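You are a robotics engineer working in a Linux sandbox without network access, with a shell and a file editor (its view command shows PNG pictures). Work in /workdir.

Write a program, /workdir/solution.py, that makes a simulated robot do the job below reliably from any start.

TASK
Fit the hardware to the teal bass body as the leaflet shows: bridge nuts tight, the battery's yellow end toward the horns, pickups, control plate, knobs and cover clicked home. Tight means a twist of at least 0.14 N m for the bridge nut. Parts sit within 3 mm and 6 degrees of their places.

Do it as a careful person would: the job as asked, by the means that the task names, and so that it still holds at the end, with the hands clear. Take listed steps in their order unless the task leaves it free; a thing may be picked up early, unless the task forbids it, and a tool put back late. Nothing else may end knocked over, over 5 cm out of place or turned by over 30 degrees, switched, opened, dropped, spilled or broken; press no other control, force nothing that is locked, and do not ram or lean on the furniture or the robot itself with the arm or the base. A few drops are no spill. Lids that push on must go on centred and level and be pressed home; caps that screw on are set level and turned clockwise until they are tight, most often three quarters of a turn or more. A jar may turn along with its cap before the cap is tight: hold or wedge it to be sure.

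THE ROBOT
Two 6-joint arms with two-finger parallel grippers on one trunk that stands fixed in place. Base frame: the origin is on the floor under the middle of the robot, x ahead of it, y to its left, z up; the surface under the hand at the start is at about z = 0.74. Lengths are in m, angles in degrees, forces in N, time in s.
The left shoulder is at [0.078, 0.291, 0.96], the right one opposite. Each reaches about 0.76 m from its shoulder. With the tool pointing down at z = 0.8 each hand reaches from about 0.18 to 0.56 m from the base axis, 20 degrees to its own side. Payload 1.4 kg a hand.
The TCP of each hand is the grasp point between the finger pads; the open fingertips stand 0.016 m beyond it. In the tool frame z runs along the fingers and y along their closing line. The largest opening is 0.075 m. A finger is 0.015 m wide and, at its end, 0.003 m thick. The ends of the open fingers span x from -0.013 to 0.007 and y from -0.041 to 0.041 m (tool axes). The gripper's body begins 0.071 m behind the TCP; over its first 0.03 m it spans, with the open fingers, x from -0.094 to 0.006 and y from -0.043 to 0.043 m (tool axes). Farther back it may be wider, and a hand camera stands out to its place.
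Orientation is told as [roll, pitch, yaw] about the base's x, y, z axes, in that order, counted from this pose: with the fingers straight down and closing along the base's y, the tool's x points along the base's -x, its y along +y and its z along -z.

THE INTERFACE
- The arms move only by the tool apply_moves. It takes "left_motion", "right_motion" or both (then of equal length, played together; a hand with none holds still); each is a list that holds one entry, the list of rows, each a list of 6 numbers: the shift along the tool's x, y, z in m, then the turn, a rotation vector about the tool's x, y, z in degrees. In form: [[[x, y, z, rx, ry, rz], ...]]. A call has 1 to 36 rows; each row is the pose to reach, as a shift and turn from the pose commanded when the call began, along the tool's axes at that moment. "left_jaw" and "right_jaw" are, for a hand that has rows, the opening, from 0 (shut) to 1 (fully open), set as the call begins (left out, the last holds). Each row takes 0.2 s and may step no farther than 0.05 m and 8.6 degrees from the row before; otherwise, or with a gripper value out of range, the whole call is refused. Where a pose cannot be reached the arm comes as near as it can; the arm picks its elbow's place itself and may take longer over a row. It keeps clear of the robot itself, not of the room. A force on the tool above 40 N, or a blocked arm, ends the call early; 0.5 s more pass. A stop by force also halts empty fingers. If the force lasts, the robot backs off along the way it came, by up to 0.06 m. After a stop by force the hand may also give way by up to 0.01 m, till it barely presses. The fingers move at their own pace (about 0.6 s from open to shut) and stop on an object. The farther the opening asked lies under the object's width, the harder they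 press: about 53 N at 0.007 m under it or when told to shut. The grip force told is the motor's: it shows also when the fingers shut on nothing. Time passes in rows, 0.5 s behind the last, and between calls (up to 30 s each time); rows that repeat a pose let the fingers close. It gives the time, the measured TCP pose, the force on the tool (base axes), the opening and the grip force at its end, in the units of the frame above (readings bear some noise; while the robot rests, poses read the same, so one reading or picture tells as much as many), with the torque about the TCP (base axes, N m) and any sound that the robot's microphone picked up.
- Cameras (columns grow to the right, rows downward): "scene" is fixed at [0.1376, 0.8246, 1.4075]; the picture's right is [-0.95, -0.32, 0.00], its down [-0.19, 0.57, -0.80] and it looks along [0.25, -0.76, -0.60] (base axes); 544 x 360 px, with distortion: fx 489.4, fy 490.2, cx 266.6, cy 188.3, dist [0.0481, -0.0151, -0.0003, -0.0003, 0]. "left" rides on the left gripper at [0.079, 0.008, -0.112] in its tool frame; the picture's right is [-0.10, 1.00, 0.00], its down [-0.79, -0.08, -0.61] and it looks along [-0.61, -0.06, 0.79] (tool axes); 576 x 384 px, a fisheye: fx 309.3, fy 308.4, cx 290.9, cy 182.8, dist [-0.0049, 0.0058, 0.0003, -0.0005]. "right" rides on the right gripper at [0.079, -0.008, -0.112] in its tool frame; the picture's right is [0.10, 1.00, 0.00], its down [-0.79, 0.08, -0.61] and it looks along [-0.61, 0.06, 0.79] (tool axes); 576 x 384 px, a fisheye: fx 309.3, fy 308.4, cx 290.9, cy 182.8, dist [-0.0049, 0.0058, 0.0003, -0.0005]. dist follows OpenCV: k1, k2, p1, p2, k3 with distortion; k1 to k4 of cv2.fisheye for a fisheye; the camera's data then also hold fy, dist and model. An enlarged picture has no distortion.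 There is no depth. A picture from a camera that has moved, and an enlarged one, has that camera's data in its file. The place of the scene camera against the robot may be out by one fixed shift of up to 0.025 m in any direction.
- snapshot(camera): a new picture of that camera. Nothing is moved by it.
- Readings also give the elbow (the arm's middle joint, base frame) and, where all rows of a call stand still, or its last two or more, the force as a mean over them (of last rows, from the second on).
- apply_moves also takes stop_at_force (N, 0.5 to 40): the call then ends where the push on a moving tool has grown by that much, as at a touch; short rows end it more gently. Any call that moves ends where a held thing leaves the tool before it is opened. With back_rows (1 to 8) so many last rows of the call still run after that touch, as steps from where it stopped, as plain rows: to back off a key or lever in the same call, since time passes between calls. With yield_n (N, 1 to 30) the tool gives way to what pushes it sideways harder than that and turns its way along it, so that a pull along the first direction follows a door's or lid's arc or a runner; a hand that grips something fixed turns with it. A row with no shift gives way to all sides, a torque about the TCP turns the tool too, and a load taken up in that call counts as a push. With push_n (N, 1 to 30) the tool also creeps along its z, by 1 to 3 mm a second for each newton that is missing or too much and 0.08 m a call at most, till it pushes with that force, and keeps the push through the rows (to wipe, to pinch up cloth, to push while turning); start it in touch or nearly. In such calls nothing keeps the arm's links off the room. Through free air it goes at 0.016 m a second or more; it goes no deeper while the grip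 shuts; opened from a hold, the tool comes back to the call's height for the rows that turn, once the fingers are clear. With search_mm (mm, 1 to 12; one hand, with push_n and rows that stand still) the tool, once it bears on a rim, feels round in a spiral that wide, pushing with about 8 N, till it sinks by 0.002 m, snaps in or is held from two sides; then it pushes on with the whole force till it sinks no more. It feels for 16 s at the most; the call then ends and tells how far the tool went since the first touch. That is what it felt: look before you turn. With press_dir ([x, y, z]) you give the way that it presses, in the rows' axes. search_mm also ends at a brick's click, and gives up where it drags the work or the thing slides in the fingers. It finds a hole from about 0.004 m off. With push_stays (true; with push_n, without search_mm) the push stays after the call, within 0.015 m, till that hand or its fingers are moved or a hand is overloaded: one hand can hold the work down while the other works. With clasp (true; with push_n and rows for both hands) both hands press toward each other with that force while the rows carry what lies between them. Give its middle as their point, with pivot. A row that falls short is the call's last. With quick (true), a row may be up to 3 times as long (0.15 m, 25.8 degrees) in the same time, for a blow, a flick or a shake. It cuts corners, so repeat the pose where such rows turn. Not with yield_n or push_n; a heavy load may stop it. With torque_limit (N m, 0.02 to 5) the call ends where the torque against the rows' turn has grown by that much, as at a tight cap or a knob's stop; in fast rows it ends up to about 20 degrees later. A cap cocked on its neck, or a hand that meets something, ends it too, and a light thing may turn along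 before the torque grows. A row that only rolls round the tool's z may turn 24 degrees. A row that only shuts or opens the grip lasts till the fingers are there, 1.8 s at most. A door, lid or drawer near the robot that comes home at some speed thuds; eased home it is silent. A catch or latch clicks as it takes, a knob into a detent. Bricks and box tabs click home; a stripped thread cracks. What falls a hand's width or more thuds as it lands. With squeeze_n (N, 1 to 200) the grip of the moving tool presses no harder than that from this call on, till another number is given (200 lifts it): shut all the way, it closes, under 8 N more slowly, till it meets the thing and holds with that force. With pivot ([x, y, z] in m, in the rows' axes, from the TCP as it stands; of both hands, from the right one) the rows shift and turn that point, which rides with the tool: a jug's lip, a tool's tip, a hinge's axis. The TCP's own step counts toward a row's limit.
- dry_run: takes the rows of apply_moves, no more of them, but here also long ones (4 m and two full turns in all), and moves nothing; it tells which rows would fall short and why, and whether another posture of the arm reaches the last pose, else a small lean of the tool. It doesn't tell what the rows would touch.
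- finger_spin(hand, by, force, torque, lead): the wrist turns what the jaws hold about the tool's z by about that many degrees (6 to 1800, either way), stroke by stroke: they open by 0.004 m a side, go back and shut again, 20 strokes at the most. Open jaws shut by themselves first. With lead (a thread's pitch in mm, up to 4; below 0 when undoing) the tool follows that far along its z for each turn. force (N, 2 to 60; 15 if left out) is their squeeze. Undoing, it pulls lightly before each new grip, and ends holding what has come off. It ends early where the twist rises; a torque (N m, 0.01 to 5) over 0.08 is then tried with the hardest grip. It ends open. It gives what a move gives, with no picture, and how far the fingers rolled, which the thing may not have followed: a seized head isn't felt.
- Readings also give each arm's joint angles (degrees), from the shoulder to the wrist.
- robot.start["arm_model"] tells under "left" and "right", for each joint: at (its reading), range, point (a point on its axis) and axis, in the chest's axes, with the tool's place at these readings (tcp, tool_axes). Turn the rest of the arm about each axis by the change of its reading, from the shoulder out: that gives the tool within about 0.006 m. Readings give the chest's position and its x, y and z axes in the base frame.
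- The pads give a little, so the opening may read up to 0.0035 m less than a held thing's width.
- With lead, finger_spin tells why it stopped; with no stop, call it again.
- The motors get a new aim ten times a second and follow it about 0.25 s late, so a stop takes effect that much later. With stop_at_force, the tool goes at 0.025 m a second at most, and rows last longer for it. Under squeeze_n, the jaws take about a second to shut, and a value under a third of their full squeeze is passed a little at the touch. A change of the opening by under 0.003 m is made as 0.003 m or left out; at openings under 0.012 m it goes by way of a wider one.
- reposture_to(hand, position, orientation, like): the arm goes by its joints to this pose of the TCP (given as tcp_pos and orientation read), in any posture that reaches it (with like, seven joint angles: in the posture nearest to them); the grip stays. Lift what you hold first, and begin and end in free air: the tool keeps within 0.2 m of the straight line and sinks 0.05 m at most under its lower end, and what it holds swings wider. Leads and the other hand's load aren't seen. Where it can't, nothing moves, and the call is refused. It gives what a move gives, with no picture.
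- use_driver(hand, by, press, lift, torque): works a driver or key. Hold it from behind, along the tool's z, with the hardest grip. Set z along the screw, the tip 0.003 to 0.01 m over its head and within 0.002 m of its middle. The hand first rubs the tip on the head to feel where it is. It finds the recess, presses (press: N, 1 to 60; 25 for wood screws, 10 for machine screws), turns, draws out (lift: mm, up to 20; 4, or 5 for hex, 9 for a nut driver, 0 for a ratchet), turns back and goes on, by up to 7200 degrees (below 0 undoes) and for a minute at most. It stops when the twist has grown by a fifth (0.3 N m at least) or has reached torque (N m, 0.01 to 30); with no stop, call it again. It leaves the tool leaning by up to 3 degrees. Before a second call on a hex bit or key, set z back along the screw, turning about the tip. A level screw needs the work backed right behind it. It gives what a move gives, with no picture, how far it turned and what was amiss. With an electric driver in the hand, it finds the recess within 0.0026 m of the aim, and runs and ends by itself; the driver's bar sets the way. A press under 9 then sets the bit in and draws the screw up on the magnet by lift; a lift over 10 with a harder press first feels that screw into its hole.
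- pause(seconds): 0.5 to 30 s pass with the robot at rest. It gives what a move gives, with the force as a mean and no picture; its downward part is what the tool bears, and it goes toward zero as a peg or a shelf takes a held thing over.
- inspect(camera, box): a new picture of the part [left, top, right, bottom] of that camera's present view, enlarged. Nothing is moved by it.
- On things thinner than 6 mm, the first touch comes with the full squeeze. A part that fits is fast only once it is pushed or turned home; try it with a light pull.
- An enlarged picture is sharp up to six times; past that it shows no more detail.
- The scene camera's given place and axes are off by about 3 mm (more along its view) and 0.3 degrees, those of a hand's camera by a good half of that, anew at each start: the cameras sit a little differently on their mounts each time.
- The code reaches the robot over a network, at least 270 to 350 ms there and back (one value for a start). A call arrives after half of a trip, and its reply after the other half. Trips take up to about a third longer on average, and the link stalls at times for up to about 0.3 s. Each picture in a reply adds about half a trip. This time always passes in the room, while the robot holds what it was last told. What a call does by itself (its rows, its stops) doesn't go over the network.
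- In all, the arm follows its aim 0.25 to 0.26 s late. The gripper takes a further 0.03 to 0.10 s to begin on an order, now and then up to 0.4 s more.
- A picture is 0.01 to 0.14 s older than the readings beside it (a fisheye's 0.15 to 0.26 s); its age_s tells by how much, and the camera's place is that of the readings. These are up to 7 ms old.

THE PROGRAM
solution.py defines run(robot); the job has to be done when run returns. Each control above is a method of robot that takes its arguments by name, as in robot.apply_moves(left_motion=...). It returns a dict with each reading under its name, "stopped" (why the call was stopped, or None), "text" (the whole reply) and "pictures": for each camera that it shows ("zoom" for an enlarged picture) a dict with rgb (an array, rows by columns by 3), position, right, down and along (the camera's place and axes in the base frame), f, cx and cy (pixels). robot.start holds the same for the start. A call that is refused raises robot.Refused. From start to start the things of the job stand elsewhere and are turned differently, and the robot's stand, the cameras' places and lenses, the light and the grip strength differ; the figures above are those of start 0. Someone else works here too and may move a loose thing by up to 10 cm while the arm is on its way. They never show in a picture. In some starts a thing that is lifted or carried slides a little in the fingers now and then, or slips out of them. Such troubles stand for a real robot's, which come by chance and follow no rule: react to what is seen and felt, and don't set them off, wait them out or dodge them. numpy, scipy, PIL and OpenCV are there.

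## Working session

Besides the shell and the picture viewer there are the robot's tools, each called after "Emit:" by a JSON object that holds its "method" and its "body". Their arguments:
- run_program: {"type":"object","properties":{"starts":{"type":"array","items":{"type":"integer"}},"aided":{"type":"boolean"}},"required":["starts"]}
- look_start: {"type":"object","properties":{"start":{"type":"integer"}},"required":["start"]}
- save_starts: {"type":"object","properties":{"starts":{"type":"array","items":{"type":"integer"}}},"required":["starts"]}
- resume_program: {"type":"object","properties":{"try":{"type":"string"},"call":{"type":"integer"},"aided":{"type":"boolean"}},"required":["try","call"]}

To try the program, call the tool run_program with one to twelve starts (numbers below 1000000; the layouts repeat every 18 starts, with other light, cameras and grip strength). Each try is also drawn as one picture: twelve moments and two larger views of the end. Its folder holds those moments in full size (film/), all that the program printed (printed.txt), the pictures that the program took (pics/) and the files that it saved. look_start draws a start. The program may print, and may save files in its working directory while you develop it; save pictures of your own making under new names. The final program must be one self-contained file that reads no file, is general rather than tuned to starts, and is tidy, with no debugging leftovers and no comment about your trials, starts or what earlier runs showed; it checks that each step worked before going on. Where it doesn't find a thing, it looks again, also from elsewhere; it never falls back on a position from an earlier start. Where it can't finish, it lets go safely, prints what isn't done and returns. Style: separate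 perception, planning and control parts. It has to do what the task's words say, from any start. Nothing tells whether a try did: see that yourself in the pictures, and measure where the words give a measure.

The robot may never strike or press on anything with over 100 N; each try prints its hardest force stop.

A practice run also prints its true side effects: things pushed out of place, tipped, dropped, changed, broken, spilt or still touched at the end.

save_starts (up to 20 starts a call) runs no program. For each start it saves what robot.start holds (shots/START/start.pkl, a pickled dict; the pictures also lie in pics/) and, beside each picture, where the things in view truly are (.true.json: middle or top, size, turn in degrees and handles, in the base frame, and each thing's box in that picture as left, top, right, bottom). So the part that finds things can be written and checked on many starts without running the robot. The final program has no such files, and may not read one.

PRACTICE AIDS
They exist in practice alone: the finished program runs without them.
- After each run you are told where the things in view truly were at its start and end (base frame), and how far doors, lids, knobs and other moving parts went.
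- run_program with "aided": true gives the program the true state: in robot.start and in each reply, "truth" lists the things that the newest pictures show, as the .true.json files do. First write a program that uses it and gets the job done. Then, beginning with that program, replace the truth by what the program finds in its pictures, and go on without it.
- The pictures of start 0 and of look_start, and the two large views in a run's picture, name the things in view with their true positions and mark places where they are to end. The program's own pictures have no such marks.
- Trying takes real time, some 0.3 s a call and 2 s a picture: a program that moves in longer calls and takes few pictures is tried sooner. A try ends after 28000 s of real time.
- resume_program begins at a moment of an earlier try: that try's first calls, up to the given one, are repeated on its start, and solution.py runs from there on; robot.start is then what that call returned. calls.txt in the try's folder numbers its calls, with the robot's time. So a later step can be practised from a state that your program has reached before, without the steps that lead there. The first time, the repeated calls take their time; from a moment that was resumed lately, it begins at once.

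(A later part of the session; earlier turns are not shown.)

```bash
cd /workdir && cat src/70_control.py src/76_bench.py dev/d_base.py dev/d_survey.py dev/build.py
```

```text
# ======================================================================================
# Control: one arm with its hand and camera
# ======================================================================================

class Link:
    """The robot, its latest readings and the snaps that it has heard."""

    def __init__(self, robot):
        self.robot, self.readings, self.snaps = robot, robot.start, 0

    def call(self, control, **arguments):
        try:
            reply = getattr(self.robot, control)(**arguments)
        except self.robot.Refused as refusal:
            raise Trouble(f"{control} was refused: {refusal}") from None
        if "left_tcp_pos" in reply:
            self.readings = reply
        self.snaps += any(line.startswith("heard") and ("snap" in line or "click" in line)
                          for line in reply["text"].splitlines())
        return reply


class Arm:
    """Moves are given as true poses or angles. The soft joints trail their command by a lead."""

    PLAY = np.array([0.18, 0.42, 0.12, 0.2, 0.28, 0.18])

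    def __init__(self, link, hand):
        self.link, self.hand = link, hand
        self.kinematics = Kinematics(link.robot.start, hand)
        self.mount, self.white = np.eye(4), np.ones(3)
        self.lead = np.zeros(6)
        self.load = self.lens = None
        self.first = link.robot.start["pictures"][hand]
        self.set_mount(np.eye(4))

    def reading(self, name):
        return np.array(self.link.readings[f"{self.hand}_{name}"], float)

    @property
    def read(self):
        pose = shift(self.reading("tcp_pos"))
        pose[:3, :3] = Rotation.from_euler("xyz", self.reading("orientation"), True).as_matrix()
        return pose @ DOWN

    @property
    def joints(self):
        q, told = self.kinematics.ideal.solve(self.read), np.delete(self.reading("joint angles"), 2)
        return q if np.abs(q - told).max() < 1 else told

    @property
    def angles(self):
        q = self.joints
        return q + self.kinematics.error(q)

    @property
    def tool(self):
        return self.kinematics.forward(self.angles)

    @property
    def opening(self):
        return float(self.reading("width"))

    def set_mount(self, mount):
        """Take over how the camera truly sits, against the place that is told for it."""
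        start, self.link.readings = self.link.readings, self.link.robot.start
        self.mount = mount
        self.lens = self.view(self.first)
        self.lens.pose = self.lens.local
        self.link.readings = start

    def view(self, picture):
        view = View(picture)
        view.hand, view.read, view.white = self.hand, self.read, self.white
        view.local = self.mount @ inverse(view.read) @ view.pose
        view.pose = self.tool @ view.local
        view.blockers = [(shape, inverse(view.local) @ pose)
                         for shape, pose in hand_solids(self.opening)]
        return view

    def snapshot(self):
        return self.view(self.link.call("snapshot", camera=self.hand)["pictures"][self.hand])

    def enlarge(self, points, border=0.0):
        """An enlarged picture of these points and so much around them."""
        tool = self.tool
        local = apply(inverse(tool), points)
        pixels = self.lens.project(local)
        low, high, size = pixels.min(0), pixels.max(0), self.lens.size
        half = 0.55 * (high - low).max() + border * self.lens.scale(local.mean(0))
        half = int(np.clip(half, size[0] / 12, size[1] / 2 - 2))
        x, y = np.clip((low + high) / 2, half, size - half - 1).astype(int).tolist()
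        reply = self.link.call("inspect", camera=self.hand,
                               box=[x - half, y - half, x + half, y + half])
        return self.view(reply["pictures"]["zoom"])

    def send(self, rows, opening=None, **options):
        if opening is not None:
            options[f"{self.hand}_jaw"] = float(np.clip(opening / OPEN, 0, 1))
        motion = [np.round(rows, 6).tolist()]
        return self.link.call("apply_moves", **{f"{self.hand}_motion": motion}, **options)

    def rest(self, rows=1, opening=None, **options):
        return self.send(np.zeros((rows, 6)), opening, **options)

    def commands(self, way):
        """Joint commands for a sequence of true angles, each leading by the joints' friction."""
        reads = np.vstack([self.joints, self.kinematics.reading(np.asarray(way))])
        if not np.isfinite(reads).all():
            raise Trouble("a pose is out of reach")
        leads = [np.clip(self.lead, -self.PLAY, self.PLAY)]
        for step in np.diff(reads, axis=0):
            edge = np.sign(step) * self.PLAY
            leads.append(edge + (leads[-1] - edge) * np.exp(-np.abs(step) / 0.2))
        return np.vstack([reads[0] + self.lead, (reads + leads)[1:]])

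    def follow(self, way, stride=0.04, sweep=7.5, settle=2, bearing=False, **options):
        """Pass through a close sequence of true angles, in rows of at most that size.

        Unless the tool is bearing on something, what it falls short is put down to the arm's sag.
        """
        commands, forward = self.commands(way), self.kinematics.ideal.forward
        poses = forward(commands)
        cost = [max(d / stride, a / sweep, 1e-9) for d, a in map(gap, poses, poses[1:])]
        run = np.r_[0, np.cumsum(cost)]
        marks = np.linspace(0, run[-1], 1 + int(np.ceil(run[-1])))[1:]
        origin, poses = poses[0], list(forward(np.stack(
            [np.interp(marks, run, column) for column in commands.T], -1)))
        while True:
            count = next((k for k, pose in enumerate(poses)
                          if k >= 36 - settle or gap(origin, pose)[1] > 150), len(poses))
            rows = [twist(inverse(origin) @ pose) for pose in poses[:count]]
            origin, poses = poses[count - 1], poses[count:]
            reply = self.send(rows + rows[-1:] * (0 if poses else settle), **options)
            if reply["stopped"] or not poses:
                break
        self.lead = (commands[-1] - self.joints) * (not reply["stopped"])
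        if not bearing:
            self.lead = np.clip(self.lead, -self.PLAY, self.PLAY)
        return reply

    def glide(self, *targets, stride=0.015, **options):
        """Move the tool straight from one of these poses to the next."""
        poses = []
        for start, target in zip((self.tool,) + targets, targets):
            move = twist(inverse(start) @ target)
            count = 2 + int(max(np.linalg.norm(move[:3]) / 0.01, np.linalg.norm(move[3:]) / 3))
            poses += [start @ untwist(share * move) for share in np.linspace(0, 1, count)[1:]]
        return self.follow(self.kinematics.solve(np.array(poses)), stride, **options)

    def settle_at(self, target, within=0.0007, tries=5):
        """Correct the pose until the readings tell that the tool is there."""
        for count in range(tries):
            tool = self.tool
            miss = (target - tool)[:3, 3] * [1, 1, 0.5]
            if np.linalg.norm(miss) < within and gap(tool, target)[1] < 0.8:
                break
            share = 1.0 if count == 0 else 0.8
            self.glide(tool @ untwist(share * twist(inverse(tool) @ target)))

    def go(self, terrain, goal, opening=None, margin=0.012):
        """Travel to these true angles, clear of the terrain."""
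        if opening is not None and abs(opening - self.opening) > 0.004:
            self.rest(2, opening)
        way = plan_route(terrain, self.kinematics, self.angles, goal, self.opening, self.load,
                         margin)
        reply = self.follow(np.vstack([between(a, b) for a, b in zip(way, way[1:])]))
        if reply["stopped"]:
            raise Trouble(f"the {self.hand} arm was stopped: {reply['stopped']}")


# ======================================================================================
# Control: looking over the workplace
# ======================================================================================

PARKED = np.array([-50.0, -10, 115, 75, 90, 0])


class Bench:
    """What is known of the workplace, and the moves that find it out."""

    def __init__(self, robot):
        self.link = Link(robot)
        self.arms = {hand: Arm(self.link, hand) for hand in HANDS}
        self.rng = np.random.default_rng(0)
        self.body = self.mat = self.bare = None
        self.loose, self.fitted = [], []

    def settle(self, body, mat):
        self.mat = level(mat, MAT_TOP)
        self.body = level(body, BODY_TOP)
        self.bare = Terrain.around(self.mat, self.body)

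    def terrain(self, without=None):
        return self.bare.plus([(part.kind.shape, part.pose) for part in self.loose + self.fitted
                               if part is not without])

    def use(self, hand, margin=0.012):
        """That arm, with the other one out of its way."""
        for other in self.arms.values():
            if other.hand != hand and np.abs(other.angles - PARKED).max() > 12:
                other.go(self.terrain(), PARKED, margin=margin)
        return self.arms[hand]

    def find_body(self):
        """A first place for the body: from the first pictures, or else by looking around."""
        for arm in self.arms.values():
            fit = sight_body([arm.view(arm.first)], None, 0, 0)
            if fit:
                return fit.pose
        high = Terrain(np.full(Terrain.GRID.shape, TABLE_TOP + 0.12, np.float32))
        self.bare = high.plus([(PLATFORM, np.eye(4))])
        for hand, reach, inward in product(HANDS, (0.25, 0.33), (45, 10)):
            arm = self.use(hand)
            out = turn(Z, -arm.kinematics.side * inward)
            tool = shift(arm.kinematics.base + 0.03 * Z) @ out @ shift(reach, 0, 0) @ DOWN
            arm.go(self.bare, arm.kinematics.solve(tool), OPEN)
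            fit = sight_body([arm.snapshot()], None, 0, 0)
            if fit:
                return fit.pose
        raise Trouble("the bass body is not to be seen")

    def measure_mount(self, arm):
        views = []
        for opening in (0.025, OPEN):
            arm.rest(4, opening)
            view = arm.enlarge(apply(arm.tool, [(0, y, 0) for y in (-0.04, 0.04)]))
            view.pose, view.blockers = view.local, []
            views.append((view, arm.opening))
        arm.set_mount(fit_mount(views) @ arm.mount)

    def sight_from_afar(self, arm, postures):
        """Look at the body from a posture that is unlike the earlier ones."""
        margin = 0.03 if len(postures) > 1 else 0.05
        targets = apply(self.body, BODY.point[::20])
        q, shown, _ = sight_options(self.bare, arm.kinematics, arm.lens, targets, (0.2, 0.34),
                                    margin, self.rng)
        if not len(q):
            raise Trouble("the body is out of the arm's sight")
        unlike = np.min([np.linalg.norm((q - p) * [0.3, 1, 1, 1, 1, 0.5], axis=1)
                         for p in postures], 0) if postures else 100 - 30 * travel(arm.angles, q)
        arm.go(self.bare, q[np.argmax(unlike * np.minimum(shown.mean(1), 0.75) ** 3)], OPEN, margin)
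        if not postures:
            self.measure_mount(arm)
        postures.append(arm.angles)
        view = arm.snapshot()
        return view, sight_body([view], self.body, *((15, 4) if len(postures) < 3 else (4, 1)))

    def calibrate(self, looks=7):
        """Measure both arms' errors against the body, and find the mat."""
        kinematics = {hand: arm.kinematics for hand, arm in self.arms.items()}
        sightings, views = [], []
        for hand in HANDS:
            arm, postures = self.use(hand, 0.04), []
            for _ in range(looks):
                view, fit = self.sight_from_afar(arm, postures)
                if fit:
                    tool = arm.tool
                    sightings.append(Sighting(hand, arm.joints,
                                              inverse(tool) @ fit.pose, fit.information))
                    views.append((view, inverse(fit.pose) @ view.pose))
                    body, misses = calibrate(kinematics, sightings, self.body)
                    self.settle(body, guess_mat(body))
        for view, against_body in views:
            view.pose = self.body @ against_body
        views = [view for view, _ in views]
        for hand, arm in self.arms.items():
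            own = [view for view in views if view.hand == hand]
            arm.white = mat_colour(own, self.body)
            for view in own:
                view.balance(arm.white)
        self.settle(self.body, fit_mat(views, self.body).pose)

    def floor(self):
        """Points of the mat and the table where a part can lie within an arm's reach."""
        places = np.stack(np.mgrid[-0.21:0.36:0.02, -0.52:0.521:0.02, 0:1], -1).reshape(-1, 3)
        points = apply(self.mat, places)
        points[:, 2] = self.bare.height(points) + 0.008
        reach = [np.linalg.norm((points - arm.kinematics.base)[:, :2], axis=1)
                 for arm in self.arms.values()]
        return points[(self.bare.height(points, 0.006) < MAT_TOP + 0.003)
                      & (np.min(reach, 0) < 0.68)]

    def survey(self, points):
        """Views that show these points from near and from above, as far as that can be."""
        terrain, unseen = self.terrain(), np.ones(len(points), bool)
        high = Terrain(np.maximum(terrain.heights, BODY_TOP))
        for hand in sorted(HANDS, key=lambda hand: -travel(self.arms[hand].angles, PARKED)):
            side = self.arms[hand].kinematics.side
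            for _ in range(8):
                todo = np.flatnonzero(unseen & (side * points[:, 1] > -0.03))
                if len(todo) < 3:
                    break
                arm = self.arms[hand]
                q, shown, ray = sight_options(terrain, arm.kinematics, arm.lens, points[todo],
                                              (0.22, 0.32), 0.05, self.rng)
                shown &= (np.linalg.norm(ray, axis=2) < 0.4) & (angle(ray, Z) < 50)
                if not len(q) or shown.sum(1).max() < 3:
                    break
                best = np.argmax(shown.sum(1) * (1 - 0.1 * travel(arm.angles, q)))
                self.use(hand).go(high, q[best], OPEN, 0.004)
                unseen[todo[shown[best]]] = False
                yield arm.snapshot()
import pickle,time,sys,os,glob,json
np.set_printoptions(suppress=True,precision=2,linewidth=190)
KINDS={k.name:k for k in LEAFLET_ORDER}
TRUE_NAMES={'bass bridge':BRIDGE,'string saddle':SADDLE,'bass battery':BATTERY,'wide pickup':WIDE_PICKUP,'slim pickup':SLIM_PICKUP,'bridge nut':NUT,'control plate':PLATE,'dome knob':KNOB,'battery cover':COVER}
def mm6(p): return twist(p)*[1e3,1e3,1e3,1,1,1]
class Dev:
    """robot wrapper that counts calls"""
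    def __init__(s,robot,start=None,n=0): s._r=robot;s.start=start or robot.start;s.Refused=robot.Refused;s.n=n;s.truth=None
    def __getattr__(s,name):
        def f(**k):
            s.n+=1;r=getattr(s._r,name)(**k)
            if r.get('truth'): s.truth=r['truth']
            return r
        return f
def skey(r): return '%.1f_%s'%(r['time'],'_'.join('%d'%round(1e4*x) for x in list(r['left_tcp_pos'])+list(r['right_tcp_pos'])))
class P(pickle.Pickler):
    def persistent_id(s,o):
        if isinstance(o,Kind): return ('kind',o.name)
        if isinstance(o,Dev): return ('robot',)
        if isinstance(o,Terrain): return ('none',)
        if isinstance(o,Shape):
            for n,x in dict(globals(),**{'F%d'%i:f for i,f in FINGERS.items()}).items():
                if x is o: return ('shape',n)
        if isinstance(o,type) and o.__name__ in globals() and globals()[o.__name__] is o: return ('shape',o.__name__)
class U(pickle.Unpickler):
    def persistent_load(s,p):
        if p[0]=='kind': return KINDS[p[1]]
        if p[0]=='robot': return s.robot
        if p[0]=='shape': return dict(globals(),**{'F%d'%i:f for i,f in FINGERS.items()})[p[1]]
def checkpoint(b,label,extra=None):
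    r=b.link.robot;b.link.call('pause',seconds=.5)
    with open('/workdir/dev/states/%s.pkl'%skey(b.link.readings),'wb') as f:
        pickle.dump((r.start,r.n),f);P(f).dump((b,extra))
    print('CHECKPOINT',label,'call',r.n,'t',b.link.readings['time'])
def restore(robot):
    key=np.array(skey(robot.start).split('_'),float)
    if key[0]<1: return None,None
    fs=sorted(glob.glob('/workdir/dev/states/*.pkl'),key=os.path.getmtime)[::-1]
    d=[np.abs(np.array(os.path.basename(f)[:-4].split('_'),float)-key).sum() for f in fs];p=fs[int(np.argmin(d))];print('restore',skey(robot.start),p,min(d))
    with open(p,'rb') as f:
        start,n=pickle.load(f);u=U(f);u.robot=Dev(robot,start,n);b,extra=u.load()
    b.link.readings=robot.start;b.settle(b.body,b.mat);return b,extra
def layout_truth(start):
    best=None
    for s in range(18):
        d={}
        for c in ['scene','left','right']:
            for t in json.load(open(f'/workdir/shots/{s}/pics/000_{c}.true.json'))['things']: d[(t['name'],tuple(t['centre']))]=t
        tr=start['truth'];tr=tr['things'] if isinstance(tr,dict) else tr
        n=sum((t['name'],tuple(t['centre'])) in d for t in tr)
        if best is None or n>best[0]: best=(n,list(d.values()))
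    return best[1]
def truth_parts(b,things):
    t=[t for t in things if t['name']=='bass body'][0]
    fix=b.body@shift(-.0016,-.0029,-.0095)@inverse(shift(*t['centre'][:2],.7825)@turn(Z,t['yaw']));out=[]
    for t in things:
        if t['name'] in TRUE_NAMES:
            k=TRUE_NAMES[t['name']];out.append(Part(k,fix@shift(t['centre'])@turn(Z,t['yaw'])@turn(X,t['tilt'])@shift(-k.middle)))
    return out
def pic(name,v,items,blockers=()):
    im=(255*(v.rgb/255)**.8).astype(np.uint8).copy();cols=[(255,0,255),(0,255,0),(255,60,0),(0,160,255)]
    for k,(shape,pose) in enumerate(items):
        Q=apply(pose,shape.edges(apply(inverse(pose),v.eye)).points);Q=Q[v.shows(Q,0,blockers)]
        for p in v.project(Q): cv2.circle(im,(int(p[0]*16),int(p[1]*16)),14,cols[k%4],-1,cv2.LINE_AA,4)
    pic.n=getattr(pic,'n',0)+1
    pickle.dump(({k:x for k,x in vars(v).items() if k not in('cache','blockers')},[p for _,p in v.blockers],[p for _,p in items]),open('v_%03d_%s.pkl'%(pic.n,name),'wb'))
    cv2.putText(im,name,(3,20),0,.7,(255,255,0),2);cv2.imwrite('o_%03d_%s.png'%(pic.n,name),im[...,::-1])
def brief(r):
    t=r['text'];keep=[l for l in t.split('\n') if not any(l.startswith(x) for x in('left','right','chest','time','truth'))]
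    return ' / '.join(keep)[:300]
def run(robot):
    b=Bench(Dev(robot));t0=time.time()
    body=level(b.find_body(),BODY_TOP);b.settle(body,guess_mat(body));b.calibrate()
    def strip(v): return {k:x for k,x in vars(v).items() if k not in('cache','blockers')}
    log=dict(body=b.body,mat=b.mat,survey=[],close=[])
    truth={}
    def note():
        tr=b.link.robot.truth or []
        for t in (tr['things'] if isinstance(tr,dict) else tr): truth[(t['name'],tuple(np.round(t['centre'],2)))]=t
    for v in b.survey(b.floor()): log['survey'].append(strip(v));note()
    checkpoint(b,'surveyed')
    things=list(truth.values());log['truth']=things;T=b.bare;hi=Terrain(np.maximum(T.heights,.79))
    parts=truth_parts(b,things);ts=[t for t in things if t['name'] in TRUE_NAMES]
    for p,t in sorted(zip(parts,ts),key=lambda x:x[0].centre[1]):
        c=p.centre;arm=b.arms['left' if c[1]>0 else 'right'];S=max(t['size'])
        tg=c+np.array([(i,j,.004) for i in(-1,0,1) for j in(-1,0,1)])*[S/3,S/3,1]
        q,shown,ray=sight_options(T,arm.kinematics,arm.lens,tg,(.19,.25),.035,b.rng);vs=[]
        for n in range(2):
            if not len(q): print('noview',t['name']);break
            sc=shown.mean(1)*5-.3*travel(arm.angles,q)-abs(angle(ray[:,4],Z)-28)/30
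            if n: sc=sc+np.minimum(angle(ray[:,4],first),50)/25
            k=np.argmax(sc);first=ray[k,4]
            try: b.use(arm.hand).go(hi,q[k],OPEN,.004)
            except Trouble as e: print(e);continue
            vs.append(strip(arm.enlarge(c[None],S/2+.02)))
        log['close'].append((vs,t,c))
    print(len(log['survey']),len(parts),'t',time.time()-t0,time.process_time())
    pickle.dump(log,open('log.pkl','wb'))
import glob,sys
parts=sorted(glob.glob('/workdir/src/*.py'))
text=''.join(open(p).read() for p in parts).rstrip()+'\n'
open('/workdir/dev/lib.py','w').write(text)
if len(sys.argv)>1:
    extra='' if sys.argv[1]=='final' else '\n\n'+''.join(open(f'/workdir/dev/{a}').read() for a in sys.argv[1:])
    open('/workdir/solution.py','w').write(text+extra)
```

```bash
cd /workdir && cat dev/d_xlib.py dev/d_x1.py dev/d_x2.py dev/util.py dev/rec2.py dev/sp2.py
```

```text
HOSTS={SADDLE:BRIDGE,KNOB:PLATE}
def pick(b,part,c):
    arm=b.use(c.hand);T=b.terrain();k=part.kind
    hover=shift(upward(c.pick)*.035)@c.pick
    arm.go(T,arm.kinematics.solve(hover),c.width+c.spare,.008)
    v=arm.enlarge(part.hull,.012)
    f=fit_shape(k.shape,part.pose,[v],doubt((4,4,.7),(.3,.3,4)),(6,4,3,2,1.5,1,.7,.5),pivot=part.centre)
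    print(' refit',mm6(inverse(part.pose)@f.pose),round(f.support,2));pic('pre',v,[(k.shape,f.pose)])
    tool=f.pose@inverse(part.pose)@c.pick;part.pose=f.pose
    arm.glide(shift(upward(tool)*.006)@tool,stride=.015);arm.settle_at(tool)
    print(' at',mm6(inverse(tool)@arm.tool))
    r=arm.rest(3,0);print(' width',arm.opening,arm.reading('grasp_force'))
    held=inverse(arm.tool)@tool@inverse(c.grasp);held=shift(0,-apply(held,c.grasp[:3,3])[1],0)@held
    arm.glide(shift(0,0,.04)@arm.tool,stride=.015,settle=2);b.loose.remove(part)
    v=arm.enlarge(apply(arm.tool@held,k.shape.hull),.008)
    f=fit_shape(k.shape,arm.tool@held,[v],doubt((1,.5,.5),(.5,1,.5),arm.tool),(3,2,1.5,1,.7,.5),pivot=arm.tool[:3,3])
    new=inverse(arm.tool)@f.pose;print(' inhand',mm6(new@inverse(held)),round(f.support,2),'sd',np.sqrt(np.diag(np.linalg.inv(f.information+doubt(50,50))))*[1e3,1e3,1e3,57,57,57]);pic('held',v,[(k.shape,f.pose)])
    arm.load=apply(new,k.shape.hull);return arm,new
def nearest_twin(k,seat,pose):
    if k.round: return shift(seat[:3,3])@swing(pose[:3,2],seat[:3,2])@spin(pose)
    return min(seat@k.twins,key=lambda p:gap(p,pose)[1])
def look(b,arm,k,held,seat,tag='seat'):
    v=arm.enlarge(np.vstack([apply(seat,k.shape.hull),apply(arm.tool@held,k.shape.hull)]),.025)
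    f=fit_shape(k.shape,arm.tool@held,[v],doubt((.5,.5,.2),(.3,.3,.5),arm.tool),(1.5,1,.7,.5),pivot=arm.tool[:3,3])
    new=inverse(arm.tool)@f.pose
    bl=[(p.kind.shape,p.pose,.001) for p in b.fitted]+[(k.shape,f.pose,.001)]
    g=fit_shape(BODY,b.body,[v],doubt(1.5,.25),(4,3,2,1.5,1,.7,.5),pivot=seat[:3,3],blockers=bl)
    s2=g.pose@inverse(b.body)@seat
    if k in HOSTS:
        h=[p for p in b.fitted if p.kind is HOSTS[k]][0];nom=g.pose@h.kind.seat(0)
        hf=fit_shape(h.kind.shape,nom,[v],doubt((.6,.6,.3),(.2,.2,.7)),(2,1.5,1,.7,.5),blockers=[x for x in bl if x[0] is not h.kind.shape]+[(BODY_BLOCK,g.pose,-.0005)])
        print('  host',mm6(inverse(nom)@hf.pose),round(hf.support,2));s2=hf.pose@inverse(nom)@s2;pic('host',v,[(h.kind.shape,hf.pose)],[(k.shape,f.pose,0)])
    b.seen=g.pose
    print(' look held',mm6(new@inverse(held)),round(f.support,2),'seat',mm6(inverse(seat)@s2),round(g.support,2),round(g.length,2));pic(tag,v,[(BODY,g.pose),(k.shape,f.pose)])
    return new,s2
def bring(b,k,n,part):
    seat=b.body@k.seat(n);t0=time.time()
    c=plan_carry(b.terrain(part),{h:a.kinematics for h,a in b.arms.items()},part,shift(0,0,k.let_go*MM)@seat)
    print('==',k.name,c.hand,c.width,'cost %.2f'%c.cost,'tilts',angle(c.pick[:3,2],-Z).round(),angle(c.place[:3,2],-Z).round(),'plan %.1f s'%(time.time()-t0))
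    arm,held=pick(b,part,c)
    seat=nearest_twin(k,seat,c.place@held)
    arm.go(b.terrain(),arm.kinematics.solve(shift(0,0,(k.entry+12)*MM)@seat@inverse(held)),None,.008)
    held,s2=look(b,arm,k,held,seat)
    up=shift(0,0,(k.entry+3)*MM)@s2
    arm.settle_at(up@inverse(held),.0003,4);print(' off',mm6(inverse(up)@arm.tool@held))
    held,s2=look(b,arm,k,held,seat);up=shift(0,0,(k.entry+3)*MM)@s2
    print(' off',mm6(inverse(up)@arm.tool@held))
    arm.settle_at(up@inverse(held),.0003,4);print(' off',mm6(inverse(up)@arm.tool@held))
    return arm,held,s2
def down(arm,held,seat,step,n,fmax=25):
    f0=None
    for i in range(n):
        r=arm.send([np.r_[arm.read[:3,:3].T@(-Z*step),0,0,0]]*3);F=arm.reading('force');f0=F if f0 is None else f0
        print('  ',mm6(inverse(seat)@arm.tool@held),F,brief(r))
        if F[2]-f0[2]>fmax or r['stopped']: break
def say(tag,arm,r,seat,held):
    print('  ',tag,mm6(inverse(seat)@arm.tool@held),arm.reading('force'),'t',r['time'],r['stopped'] or '',brief(r))
def tru(b,k):
    b.link.call('snapshot',camera='scene')
    print('   truth',[{a:x for a,x in t.items() if a not in('name','size','box')} for t in b.link.robot.truth or [] if TRUE_NAMES.get(t['name']) is k and t['centre'][2]>.78])
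def tip_press(b,arm,k,seat,forces,top):
    arm.glide(shift(0,0,.025)@arm.tool,stride=.015);arm.rest(4,0)
    tool=spin(arm.tool);p=apply(seat,[0,0,top*MM]);tool=shift(p+.006*Z)@tool@shift(0,0,-TIP)
    arm.settle_at(tool,.001,3)
    for f in forces:
        r=arm.push(f,8);say('tip %d'%f,arm,r,seat,shift(0,0,TIP)@inverse(spin(tool))@spin(seat)@shift(0,0,-top*MM))
    r=arm.push(1,15);print('   relax',arm.reading('force'));arm.glide(shift(0,0,.04)@arm.tool,stride=.015);arm.rest(3,OPEN)
def insert(b,arm,k,held,seat,forces=(15,30),tips=(15,30)):
    r=arm.push(5,10);say('push 5',arm,r,seat,held)
    if (arm.tool@held-seat)[2,3]>(k.entry-2.5)*MM:
        r=arm.push(8,6,search_mm=3);say('search',arm,r,seat,held)
    for f in forces:
        r=arm.push(f,8);say('push %d'%f,arm,r,seat,held)
    r=arm.push(1,15);say('relax',arm,r,seat,held)
    pic('in',arm.enlarge(apply(seat,k.shape.hull),.02),[(k.shape,arm.tool@held)]);tru(b,k)
    r=arm.rest(3,arm.opening+.006);arm.load=None;say('open',arm,r,seat,held)
    if tips: tip_press(b,arm,k,seat,tips,k.shape.hull[:,2].max()/MM)
    else: arm.glide(shift(0,0,.03)@arm.tool,stride=.015);arm.rest(3,OPEN)
    v=arm.enlarge(apply(seat,k.shape.hull),.025)
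    f=fit_shape(k.shape,seat,[v],doubt((1,1,4),1),(4,3,2,1.5,1,.7,.5),blockers=[(BODY_BLOCK,b.body,0)]);print('   after',mm6(inverse(seat)@f.pose),round(f.support,2))
    pic('after',v,[(k.shape,f.pose)],[(BODY_BLOCK,b.body,0)]);tru(b,k)
    b.fitted.append(Part(k,f.pose))
def easiest(b,k): return min([p for p in b.loose if p.kind is k],key=lambda p:angle(p.pose[:3,2],Z))

def send_poses(arm,tools,**o):
    K=arm.kinematics;P=K.read_pose(K.solve(np.array(tools)));origin=inverse(arm.read)
    return arm.send([twist(origin@p) for p in P],**o)
def wiggle(arm,tool,top,bottom,radius,n=24):
    t=np.arange(n);z=np.interp(t,[0,n*.4,n],[top,bottom,bottom]);r=np.interp(t,[0,n*.25,n*.8,n-2,n],[0,0,radius,0,0])
    return send_poses(arm,shift(r*np.cos(t*1.2),r*np.sin(t*1.2),z)@tool)
def place(b,k,n,forces=(8,15,30),tips=(30,)):
    arm,held,seat=bring(b,k,n,easiest(b,k))
    tool=seat@inverse(held);e=k.entry*MM
    r=wiggle(arm,tool,e+.003,e-.008,.0012);say('wig',arm,r,seat,held)
    for f in forces:
        r=arm.push(f,12);say('push %d'%f,arm,r,seat,held)
    r=arm.push(1,15);say('relax',arm,r,seat,held)
    pic('in',arm.enlarge(apply(seat,k.shape.hull),.02),[(k.shape,arm.tool@held)]);tru(b,k)
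    r=arm.rest(3,arm.opening+.006);arm.load=None
    if tips: tip_press(b,arm,k,seat,tips,k.shape.hull[:,2].max()/MM)
    else: arm.glide(shift(0,0,.03)@arm.tool,stride=.015);arm.rest(3,OPEN)
    v=arm.enlarge(apply(seat,k.shape.hull),.025)
    f=fit_shape(k.shape,seat,[v],doubt((1,1,4),1),(4,3,2,1.5,1,.7,.5),blockers=[(BODY_BLOCK,b.body,0)]);print('   after',mm6(inverse(seat)@f.pose),round(f.support,2))
    pic('after',v,[(k.shape,f.pose)],[(BODY_BLOCK,b.body,0)]);tru(b,k)
    b.fitted.append(Part(k,seat));checkpoint(b,k.name)
def pick(b,part,c):
    arm=b.use(c.hand);T=b.terrain();k=part.kind
    hover=shift(upward(c.pick)*.035)@c.pick
    arm.go(T,arm.kinematics.solve(hover),c.width+c.spare,.008)
    v=arm.enlarge(part.hull,.012)
    f=fit_shape(k.shape,part.pose,[v],doubt((4,4,.7),(.3,.3,4)),(6,4,3,2,1.5,1,.7,.5),pivot=part.centre)
    print(' refit',mm6(inverse(part.pose)@f.pose),round(f.support,2));pic('pre',v,[(k.shape,f.pose)])
    tool=f.pose@inverse(part.pose)@c.pick;part.pose=f.pose
    arm.glide(shift(upward(tool)*.006)@tool,stride=.015);arm.settle_at(tool)
    print(' at',mm6(inverse(tool)@arm.tool))
    r=arm.rest(3,0);print(' width',arm.opening,arm.reading('grasp_force'))
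    held=inverse(arm.tool)@tool@inverse(c.grasp);held=shift(0,-apply(held,c.grasp[:3,3])[1],0)@held
    arm.glide(shift(0,0,.04)@arm.tool,stride=.015,settle=2);b.loose.remove(part)
    v=arm.enlarge(apply(arm.tool@held,k.shape.hull),.008)
    f=fit_shape(k.shape,arm.tool@held,[v],doubt((1.5,.5,1.5),(1,2,1),arm.tool),(3,2,1.5,1,.7,.5),pivot=arm.tool[:3,3])
    new=inverse(arm.tool)@f.pose;print(' inhand',mm6(new@inverse(held)),round(f.support,2),'sd',np.sqrt(np.diag(np.linalg.inv(f.information+doubt(50,50))))*[1e3,1e3,1e3,57,57,57]);pic('held',v,[(k.shape,f.pose)])
    arm.load=apply(new,k.shape.hull);return arm,new
def nearest_twin(k,seat,pose):
    if k.round: return shift(seat[:3,3])@swing(pose[:3,2],seat[:3,2])@spin(pose)
    return min(seat@k.twins,key=lambda p:gap(p,pose)[1])
def look(b,arm,k,held,seat,tag='seat'):
    v=arm.enlarge(np.vstack([apply(seat,k.shape.hull),apply(arm.tool@held,k.shape.hull)]),.025)
    f=fit_shape(k.shape,arm.tool@held,[v],doubt((1,.5,1),(1,1,1),arm.tool),(1.5,1,.7,.5),pivot=arm.tool[:3,3])
    new=inverse(arm.tool)@f.pose
    bl=[(p.kind.shape,p.pose,.001) for p in b.fitted]+[(k.shape,f.pose,.001)]
    g=fit_shape(BODY,b.body,[v],doubt(1.5,.25),(4,3,2,1.5,1,.7,.5),pivot=seat[:3,3],blockers=bl)
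    s2=g.pose@inverse(b.body)@seat
    print(' look held',mm6(new@inverse(held)),round(f.support,2),'seat',mm6(inverse(seat)@s2),round(g.support,2),round(g.length,2));pic(tag,v,[(BODY,g.pose),(k.shape,f.pose)])
    return new,s2
def bring(b,k,n,part):
    seat=b.body@k.seat(n);t0=time.time()
    c=plan_carry(b.terrain(part),{h:a.kinematics for h,a in b.arms.items()},part,shift(0,0,k.let_go*MM)@seat)
    print('==',k.name,c.hand,c.width,'cost %.2f'%c.cost,'tilts',angle(c.pick[:3,2],-Z).round(),angle(c.place[:3,2],-Z).round(),'plan %.1f s'%(time.time()-t0))
    arm,held=pick(b,part,c)
    seat=nearest_twin(k,seat,c.place@held)
    arm.go(b.terrain(),arm.kinematics.solve(shift(0,0,(k.entry+12)*MM)@seat@inverse(held)),None,.008)
    held,s2=look(b,arm,k,held,seat)
    up=shift(0,0,(k.entry+3)*MM)@s2
    arm.settle_at(up@inverse(held),.0003,4);print(' off',mm6(inverse(up)@arm.tool@held))
    held,s2=look(b,arm,k,held,seat);up=shift(0,0,(k.entry+3)*MM)@s2
    print(' off',mm6(inverse(up)@arm.tool@held))
    arm.settle_at(up@inverse(held),.0003,4);print(' off',mm6(inverse(up)@arm.tool@held))
    return arm,held,s2
def down(arm,held,seat,step,n,fmax=25):
    f0=None
    for i in range(n):
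        r=arm.send([np.r_[arm.read[:3,:3].T@(-Z*step),0,0,0]]*3);F=arm.reading('force');f0=F if f0 is None else f0
        print('  ',mm6(inverse(seat)@arm.tool@held),F,brief(r))
        if F[2]-f0[2]>fmax or r['stopped']: break
def run(robot):
    b,x=restore(robot)
    if b is None:
        b=Bench(Dev(robot));body=b.find_body();body=shift(*body[:2,3],.792)@turn(Z,heading(body[:3,0]));b.settle(body,guess_mat(body))
        b.calibrate();b.loose=truth_parts(b,layout_truth(robot.start));checkpoint(b,'calibrated')
    k=WIDE_PICKUP
    arm,held,seat=bring(b,k,0,[p for p in b.loose if p.kind is k][0])
    checkpoint(b,'above',(arm.hand,held,seat))
    down(arm,held,seat,.002,18)
    pic('end',arm.enlarge(apply(seat,k.shape.hull),.02),[(k.shape,arm.tool@held)]);print(b.link.robot.truth)
def place(b,k,n,forces=(8,15,30),tips=(30,)):
    arm,held,seat=bring(b,k,n,easiest(b,k))
    tool=seat@inverse(held);e=k.entry*MM
    r=wiggle(arm,tool,e+.003,e-.008,.0012);say('wig',arm,r,seat,held)
    for f in forces:
        r=arm.push(f,12);say('push %d'%f,arm,r,seat,held)
    r=arm.push(1,15);say('relax',arm,r,seat,held)
    pic('in',arm.enlarge(apply(seat,k.shape.hull),.02),[(k.shape,arm.tool@held)]);tru(b,k)
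    r=arm.rest(3,arm.opening+.006);arm.load=None
    if tips: tip_press(b,arm,k,seat,tips,k.shape.hull[:,2].max()/MM)
    else: arm.glide(shift(0,0,.03)@arm.tool,stride=.015);arm.rest(3,OPEN)
    v=arm.enlarge(apply(seat,k.shape.hull),.025)
    f=fit_shape(k.shape,seat,[v],doubt((1,1,4),1),(4,3,2,1.5,1,.7,.5),blockers=[(BODY_BLOCK,b.body,0)]);print('   after',mm6(inverse(seat)@f.pose),round(f.support,2))
    pic('after',v,[(k.shape,f.pose)],[(BODY_BLOCK,b.body,0)]);tru(b,k)
    b.fitted.append(Part(k,seat));checkpoint(b,k.name)
def peck(arm,held,seat,e,off):
    t=shift(off[0]*MM,off[1]*MM,0)@seat@inverse(held)
    arm.settle_at(shift(0,0,e+.003)@t,.0003,4);a=(arm.tool@held-seat)[:3,3]*1e3
    arm.glide(shift(0,0,e-.006)@t,stride=.002,settle=2);p=(arm.tool@held-seat)[:3,3]*1e3;F=arm.reading('force')
    return a,p,F
def run(robot):
    b,_=restore(robot);k=KNOB
    part=min([p for p in b.loose if p.kind is k],key=lambda p:p.pose[0,3])
    arm,held,seat=bring(b,k,1,part);e=k.entry*MM;checkpoint(b,'knob above',(arm.hand,held,seat))
    print('cam dir',(arm.tool@arm.lens.pose-seat)[:3,3]*1e3)
    for x in (-2,-1,0,1,2):
        for y in (-2,-1,0,1,2):
            a,p,F=peck(arm,held,seat,e,(x,y));print(x,y,a.round(1),p.round(1),F[2],'IN' if p[2]<k.entry-3.5 else '')
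            if x==y==0: pic('c',arm.enlarge(apply(seat,k.shape.hull),.03),[(k.shape,arm.tool@held)])
            arm.glide(shift(0,0,.011)@arm.tool,stride=.004)
import pickle,json,cv2,numpy as np,time
from lib import *
np.set_printoptions(suppress=True,precision=2,linewidth=170)
def save(p,im): cv2.imwrite(p,np.ascontiguousarray(im[...,::-1]))
def tile(ims,cols,size=None):
    if size: ims=[cv2.resize(i,size,interpolation=cv2.INTER_AREA) for i in ims]
    ims=list(ims)
    while len(ims)%cols: ims.append(ims[0]*0)
    return np.vstack([np.hstack(ims[i:i+cols]) for i in range(0,len(ims),cols)])
def overlay(v,items,scale=1,gamma=.8,text=None,crop=None,blockers=()):
    im=cv2.resize((255*(v.rgb/255)**gamma).astype(np.uint8),None,fx=scale,fy=scale,interpolation=cv2.INTER_CUBIC)
    cols=[(255,0,255),(0,255,0),(255,60,0),(0,160,255)]
    for k,(shape,pose) in enumerate(items):
        P=apply(pose,shape.edges(apply(inverse(pose),v.eye)).points);P=P[v.shows(P,0,blockers)]
        for p in (v.project(P)+.5)*scale-.5: cv2.circle(im,(int(p[0]*16),int(p[1]*16)),10,cols[k%4],-1,cv2.LINE_AA,4)
    if text: cv2.putText(im,text,(3,18),0,.6,(255,255,0),2)
    return im
def rectify(v,F,xr,yr,res):
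    xs=np.arange(xr[0],xr[1],res);ys=np.arange(yr[1],yr[0],-res)
    X_,Y_=np.meshgrid(xs,ys);P=apply(F,np.stack([X_,Y_,0*X_],-1))
    return cv2.remap(v.rgb,v.project(P).astype(np.float32),None,cv2.INTER_LINEAR)
def grid(im,xr,yr,res,step=0.02):
    im=im.copy()
    for x in np.arange(np.ceil(xr[0]/step)*step,xr[1],step):
        u=int(round((x-xr[0])/res));cv2.line(im,(u,0),(u,im.shape[0]),(255,0,255),1);cv2.putText(im,'%d'%round(x*1000),(u+2,12),0,.4,(255,255,0))
    for y in np.arange(np.ceil(yr[0]/step)*step,yr[1],step):
        u=int(round((yr[1]-y)/res));cv2.line(im,(0,u),(im.shape[1],u),(255,0,255),1);cv2.putText(im,'%d'%round(y*1000),(2,u-2),0,.4,(255,255,0))
    return im
def start_of(s): return pickle.load(open(f'/workdir/shots/{s%18}/start.pkl','rb'))
def truth_of(s):
    d={}
    for c in ['scene','left','right']:
        for t in json.load(open(f'/workdir/shots/{s%18}/pics/000_{c}.true.json'))['things']: d[(t['name'],tuple(t['centre']))]=t
    return list(d.values())
def read_pose(r,h):
    T=shift(r[h+'_tcp_pos']);T[:3,:3]=Rotation.from_euler('xyz',r[h+'_orientation'],degrees=True).as_matrix();return T@DOWN
def refine_params(make,p0,groups,sig=None,iters=3,span=.8,verbose=True):
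    """groups: list of [views, pose, prior(6x6), blockers]; fits shape parameters (mm) and poses together"""
    from scipy.spatial import cKDTree
    names=list(p0);p=np.array([p0[k] for k in names],float);first=p.copy()
    sg=np.array([(sig or {}).get(k,2.) for k in names])
    for g in groups: g.append(g[1].copy()) if len(g)==4 else None
    for it in range(iters):
        shape=make(**dict(zip(names,p)));alts=[make(**dict(zip(names,p+.1*e))) for e in np.eye(len(p))]
        H=np.diag(sg**-2.);b=(first-p)/sg**2;sup=[]
        for g in groups:
            views,pose,prior,bl,guess=g
            f=fit_shape(shape,guess,views,prior,(span*1.5,span),blockers=bl,start=pose);g[1]=pose=f.pose;sup.append(f.support)
            Js=[];rs=[];ws=[]
            for v in views:
                m=match_edges(v,shape,pose,span*MM,pose[:3,3],bl)
                if not m: continue
                def dist(sh):
                    e=sh.edges(apply(inverse(pose),v.eye));P=apply(pose,e.points);uv=v.project(P);t=unit(v.project(P+1e-4*e.along@pose[:3,:3].T)-uv)
                    n=t[:,::-1]*[1,-1];sc=v.scale(pose[:3,3])*sh.step*2
                    key=lambda uv,n:np.c_[uv,sc*(n[:,0]**2-n[:,1]**2),sc*2*n[:,0]*n[:,1]]
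                    d,i=cKDTree(key(uv,n)).query(key(m.pixels,m.normal))
                    return ((uv[i]-m.pixels)*n[i]).sum(1)*np.sign((n[i]*m.normal).sum(1))
                D=np.array([dist(a) for a in alts]).T/.1;D[abs(D)>2*MM*v.scale(pose[:3,3])]=0
                o=m.strength*np.exp(-.5*(m.offset/(max(2.5*m.grain,.3*span*MM*v.scale(pose[:3,3]))))**2);k=o.argmax(1);i=np.arange(len(k))
                Js.append(np.c_[D,m.slope]);rs.append(m.offset[i,k]);ws.append(o[i,k]*m.weight/m.grain**2)
            if not Js: continue
            J=np.vstack(Js);r=np.concatenate(rs);w=np.concatenate(ws);A=(J*w[:,None]).T@J;c=J.T@(w*r);n=len(p)
            dm=np.r_[pose[:3,3]-guess[:3,3],np.radians(twist(pose@inverse(guess))[3:])]
            A[n:,n:]+=prior;c[n:]-=prior@dm;S=A[:n,n:]@np.linalg.inv(A[n:,n:])
            H+=A[:n,:n]-S@A[n:,:n];b+=c[:n]-S@c[n:]
        p+=np.linalg.solve(H,b)
    if verbose: print('support %.2f'%np.mean(sup),' '.join('%s=%.2f(%.2f)'%(k,v,s) for k,v,s in zip(names,p,np.sqrt(np.diag(np.linalg.inv(H))))))
    return dict(zip(names,p))
def hand_view(pic,r,h,kin=None,mount=np.eye(4),opening=None):
    v=View(pic);A=read_pose(r,h);C=mount@inverse(A)@v.pose
    v.hand,v.read=h,A;v.local=C
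    v.pose=(kin.true_pose(A) if kin else A)@C
    v.blockers=[(s,inverse(C)@p) for s,p in hand_solids(r[h+'_width'])]
    return v
def unstrip(d):
    v=View.__new__(View);v.__dict__.update(d);v.cache={}
    v.blockers=[(s,inverse(v.local)@p) for s,p in hand_solids(OPEN)];return v
import glob
def logs(pattern): return {int(p.split('start')[1].split('/')[0]):pickle.load(open(p,'rb')) for p in sorted(glob.glob(f'/workdir/runs/{pattern}_start*/log.pkl'))}
def loadv(path):
    d,bl,items=pickle.load(open(path,'rb'));v=View.__new__(View);v.__dict__.update(d);v.cache={}
    v.blockers=list(zip([FINGERS[1],FINGERS[-1],RAILS],bl));return v,items
from rec1 import *
def job(s):
    l=L[s];T=Terrain.around(l['mat'],l['body']);out=[];bl=[(PLATFORM,np.eye(4),.003),(LEAFLET,l['mat'],.003)]
    for i,(vs,t,c) in enumerate(l['close']):
        k=TN[t['name']]
        for j,d in enumerate(vs[:1]):
            v=unstrip(d);t0=time.time();B=Ground(v,l['mat'],l['body']).blobs([]);B=[b for b in B if np.linalg.norm((b.point-c)[:2])<max(.015,k.size/3)]
            F=[(recognise(kk,[v],b.point,np.clip(abs(b.length-.85*kk.size)/2+.008,.008,.06),T,bl),b) for b in B for kk in b.kinds()]
            good=[f for f,b in F if f.kind is k and f.credible and np.linalg.norm((apply(f.pose,k.middle)-c)[:2])<.012]
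            oth=max([f for f,b in F if f.kind is not k and f.credible],key=lambda f:f.evidence,default=None)
            g=max(good,key=lambda f:f.evidence,default=None)
            if g is None or oth and oth.evidence>.6*g.evidence or abs(check(k,g.pose,t,c)[1])>12:
                out.append('%d.%d.%d %s T%d blobs %s'%(s,i,j,k.name,t['tilt'],[(b.colour,int(b.length*1e3)) for b in B])+(' | E %.0f sup %.2f dt %.0f'%(g.evidence*1e3,g.support,check(k,g.pose,t,c)[1]) if g else ' | MISSED')+(' | %s E %.0f sup %.2f col %.2f'%(oth.kind.name,oth.evidence*1e3,oth.support,oth.colour) if oth else ''))
    return '\n'.join(out)
if __name__=='__main__':
    t=time.time()
    for o in Pool(2).imap(job,list(L)): print(o)
    print(time.time()-t)
import sys;sys.path.insert(0,'/workdir/dev')
from util import *
from rec1 import L,TN,Pool
def job(s):
    l=L[s];T=Terrain.around(l['mat'],l['body']);bl=[(PLATFORM,np.eye(4),.003),(LEAFLET,l['mat'],.003)];known=[];t0=time.time();n=0;out=[]
    truth=[(TN[t['name']],c,t) for _,t,c in l['close']]
    for iv,d in enumerate(l['survey']):
        v=unstrip(d);g=Ground(v,l['mat'],l['body']);tried=[]
        while True:
            b=next((b for b in g.blobs(known) if b.kinds() and not any(c==b.colour and np.linalg.norm(p-b.point)<.006 for c,p in tried)),None)
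            if b is None: break
            tried.append((b.colour,b.point));F=[]
            for k in b.kinds():
                span=np.clip(abs(b.length-.85*k.size)/2+.008,.008,.06);F.append(recognise(k,[v],b.point,span,T,bl,3));n+=1
            F=[f for f in F if f.credible]
            if F:
                f=max(F,key=lambda f:f.evidence);p=Part(f.kind,f.pose);known.append(p);p.f=f;p.iv=iv
    for p in known:
        k,c,t=min(truth,key=lambda x:np.linalg.norm((x[1]-p.centre)[:2]));dd=np.linalg.norm((c-p.centre)[:2])
        p.ok=k is p.kind and dd<.012
        if not p.ok: out.append('  false %s v%d near %s %.0f sup %.2f col %.2f E/size %.2f'%(p.kind.name,p.iv,k.name,dd*1e3,p.f.support,p.f.colour,p.f.evidence/p.kind.size))
    for k,c,t in truth:
        if not any(p.kind is k and np.linalg.norm((c-p.centre)[:2])<.012 for p in known): out.append('  missed %s %s T%d'%(k.name,c.round(3),t['tilt']))
    return '%d: %d found, %d scans, %.0fs minE %.2f\n'%(s,sum(p.ok for p in known),n,time.time()-t0,min(p.f.evidence/p.kind.size for p in known if p.ok))+'\n'.join(out)
if __name__=='__main__':
    for o in Pool(2).imap(job,list(map(int,sys.argv[1:])) or list(L)): print(o)
```

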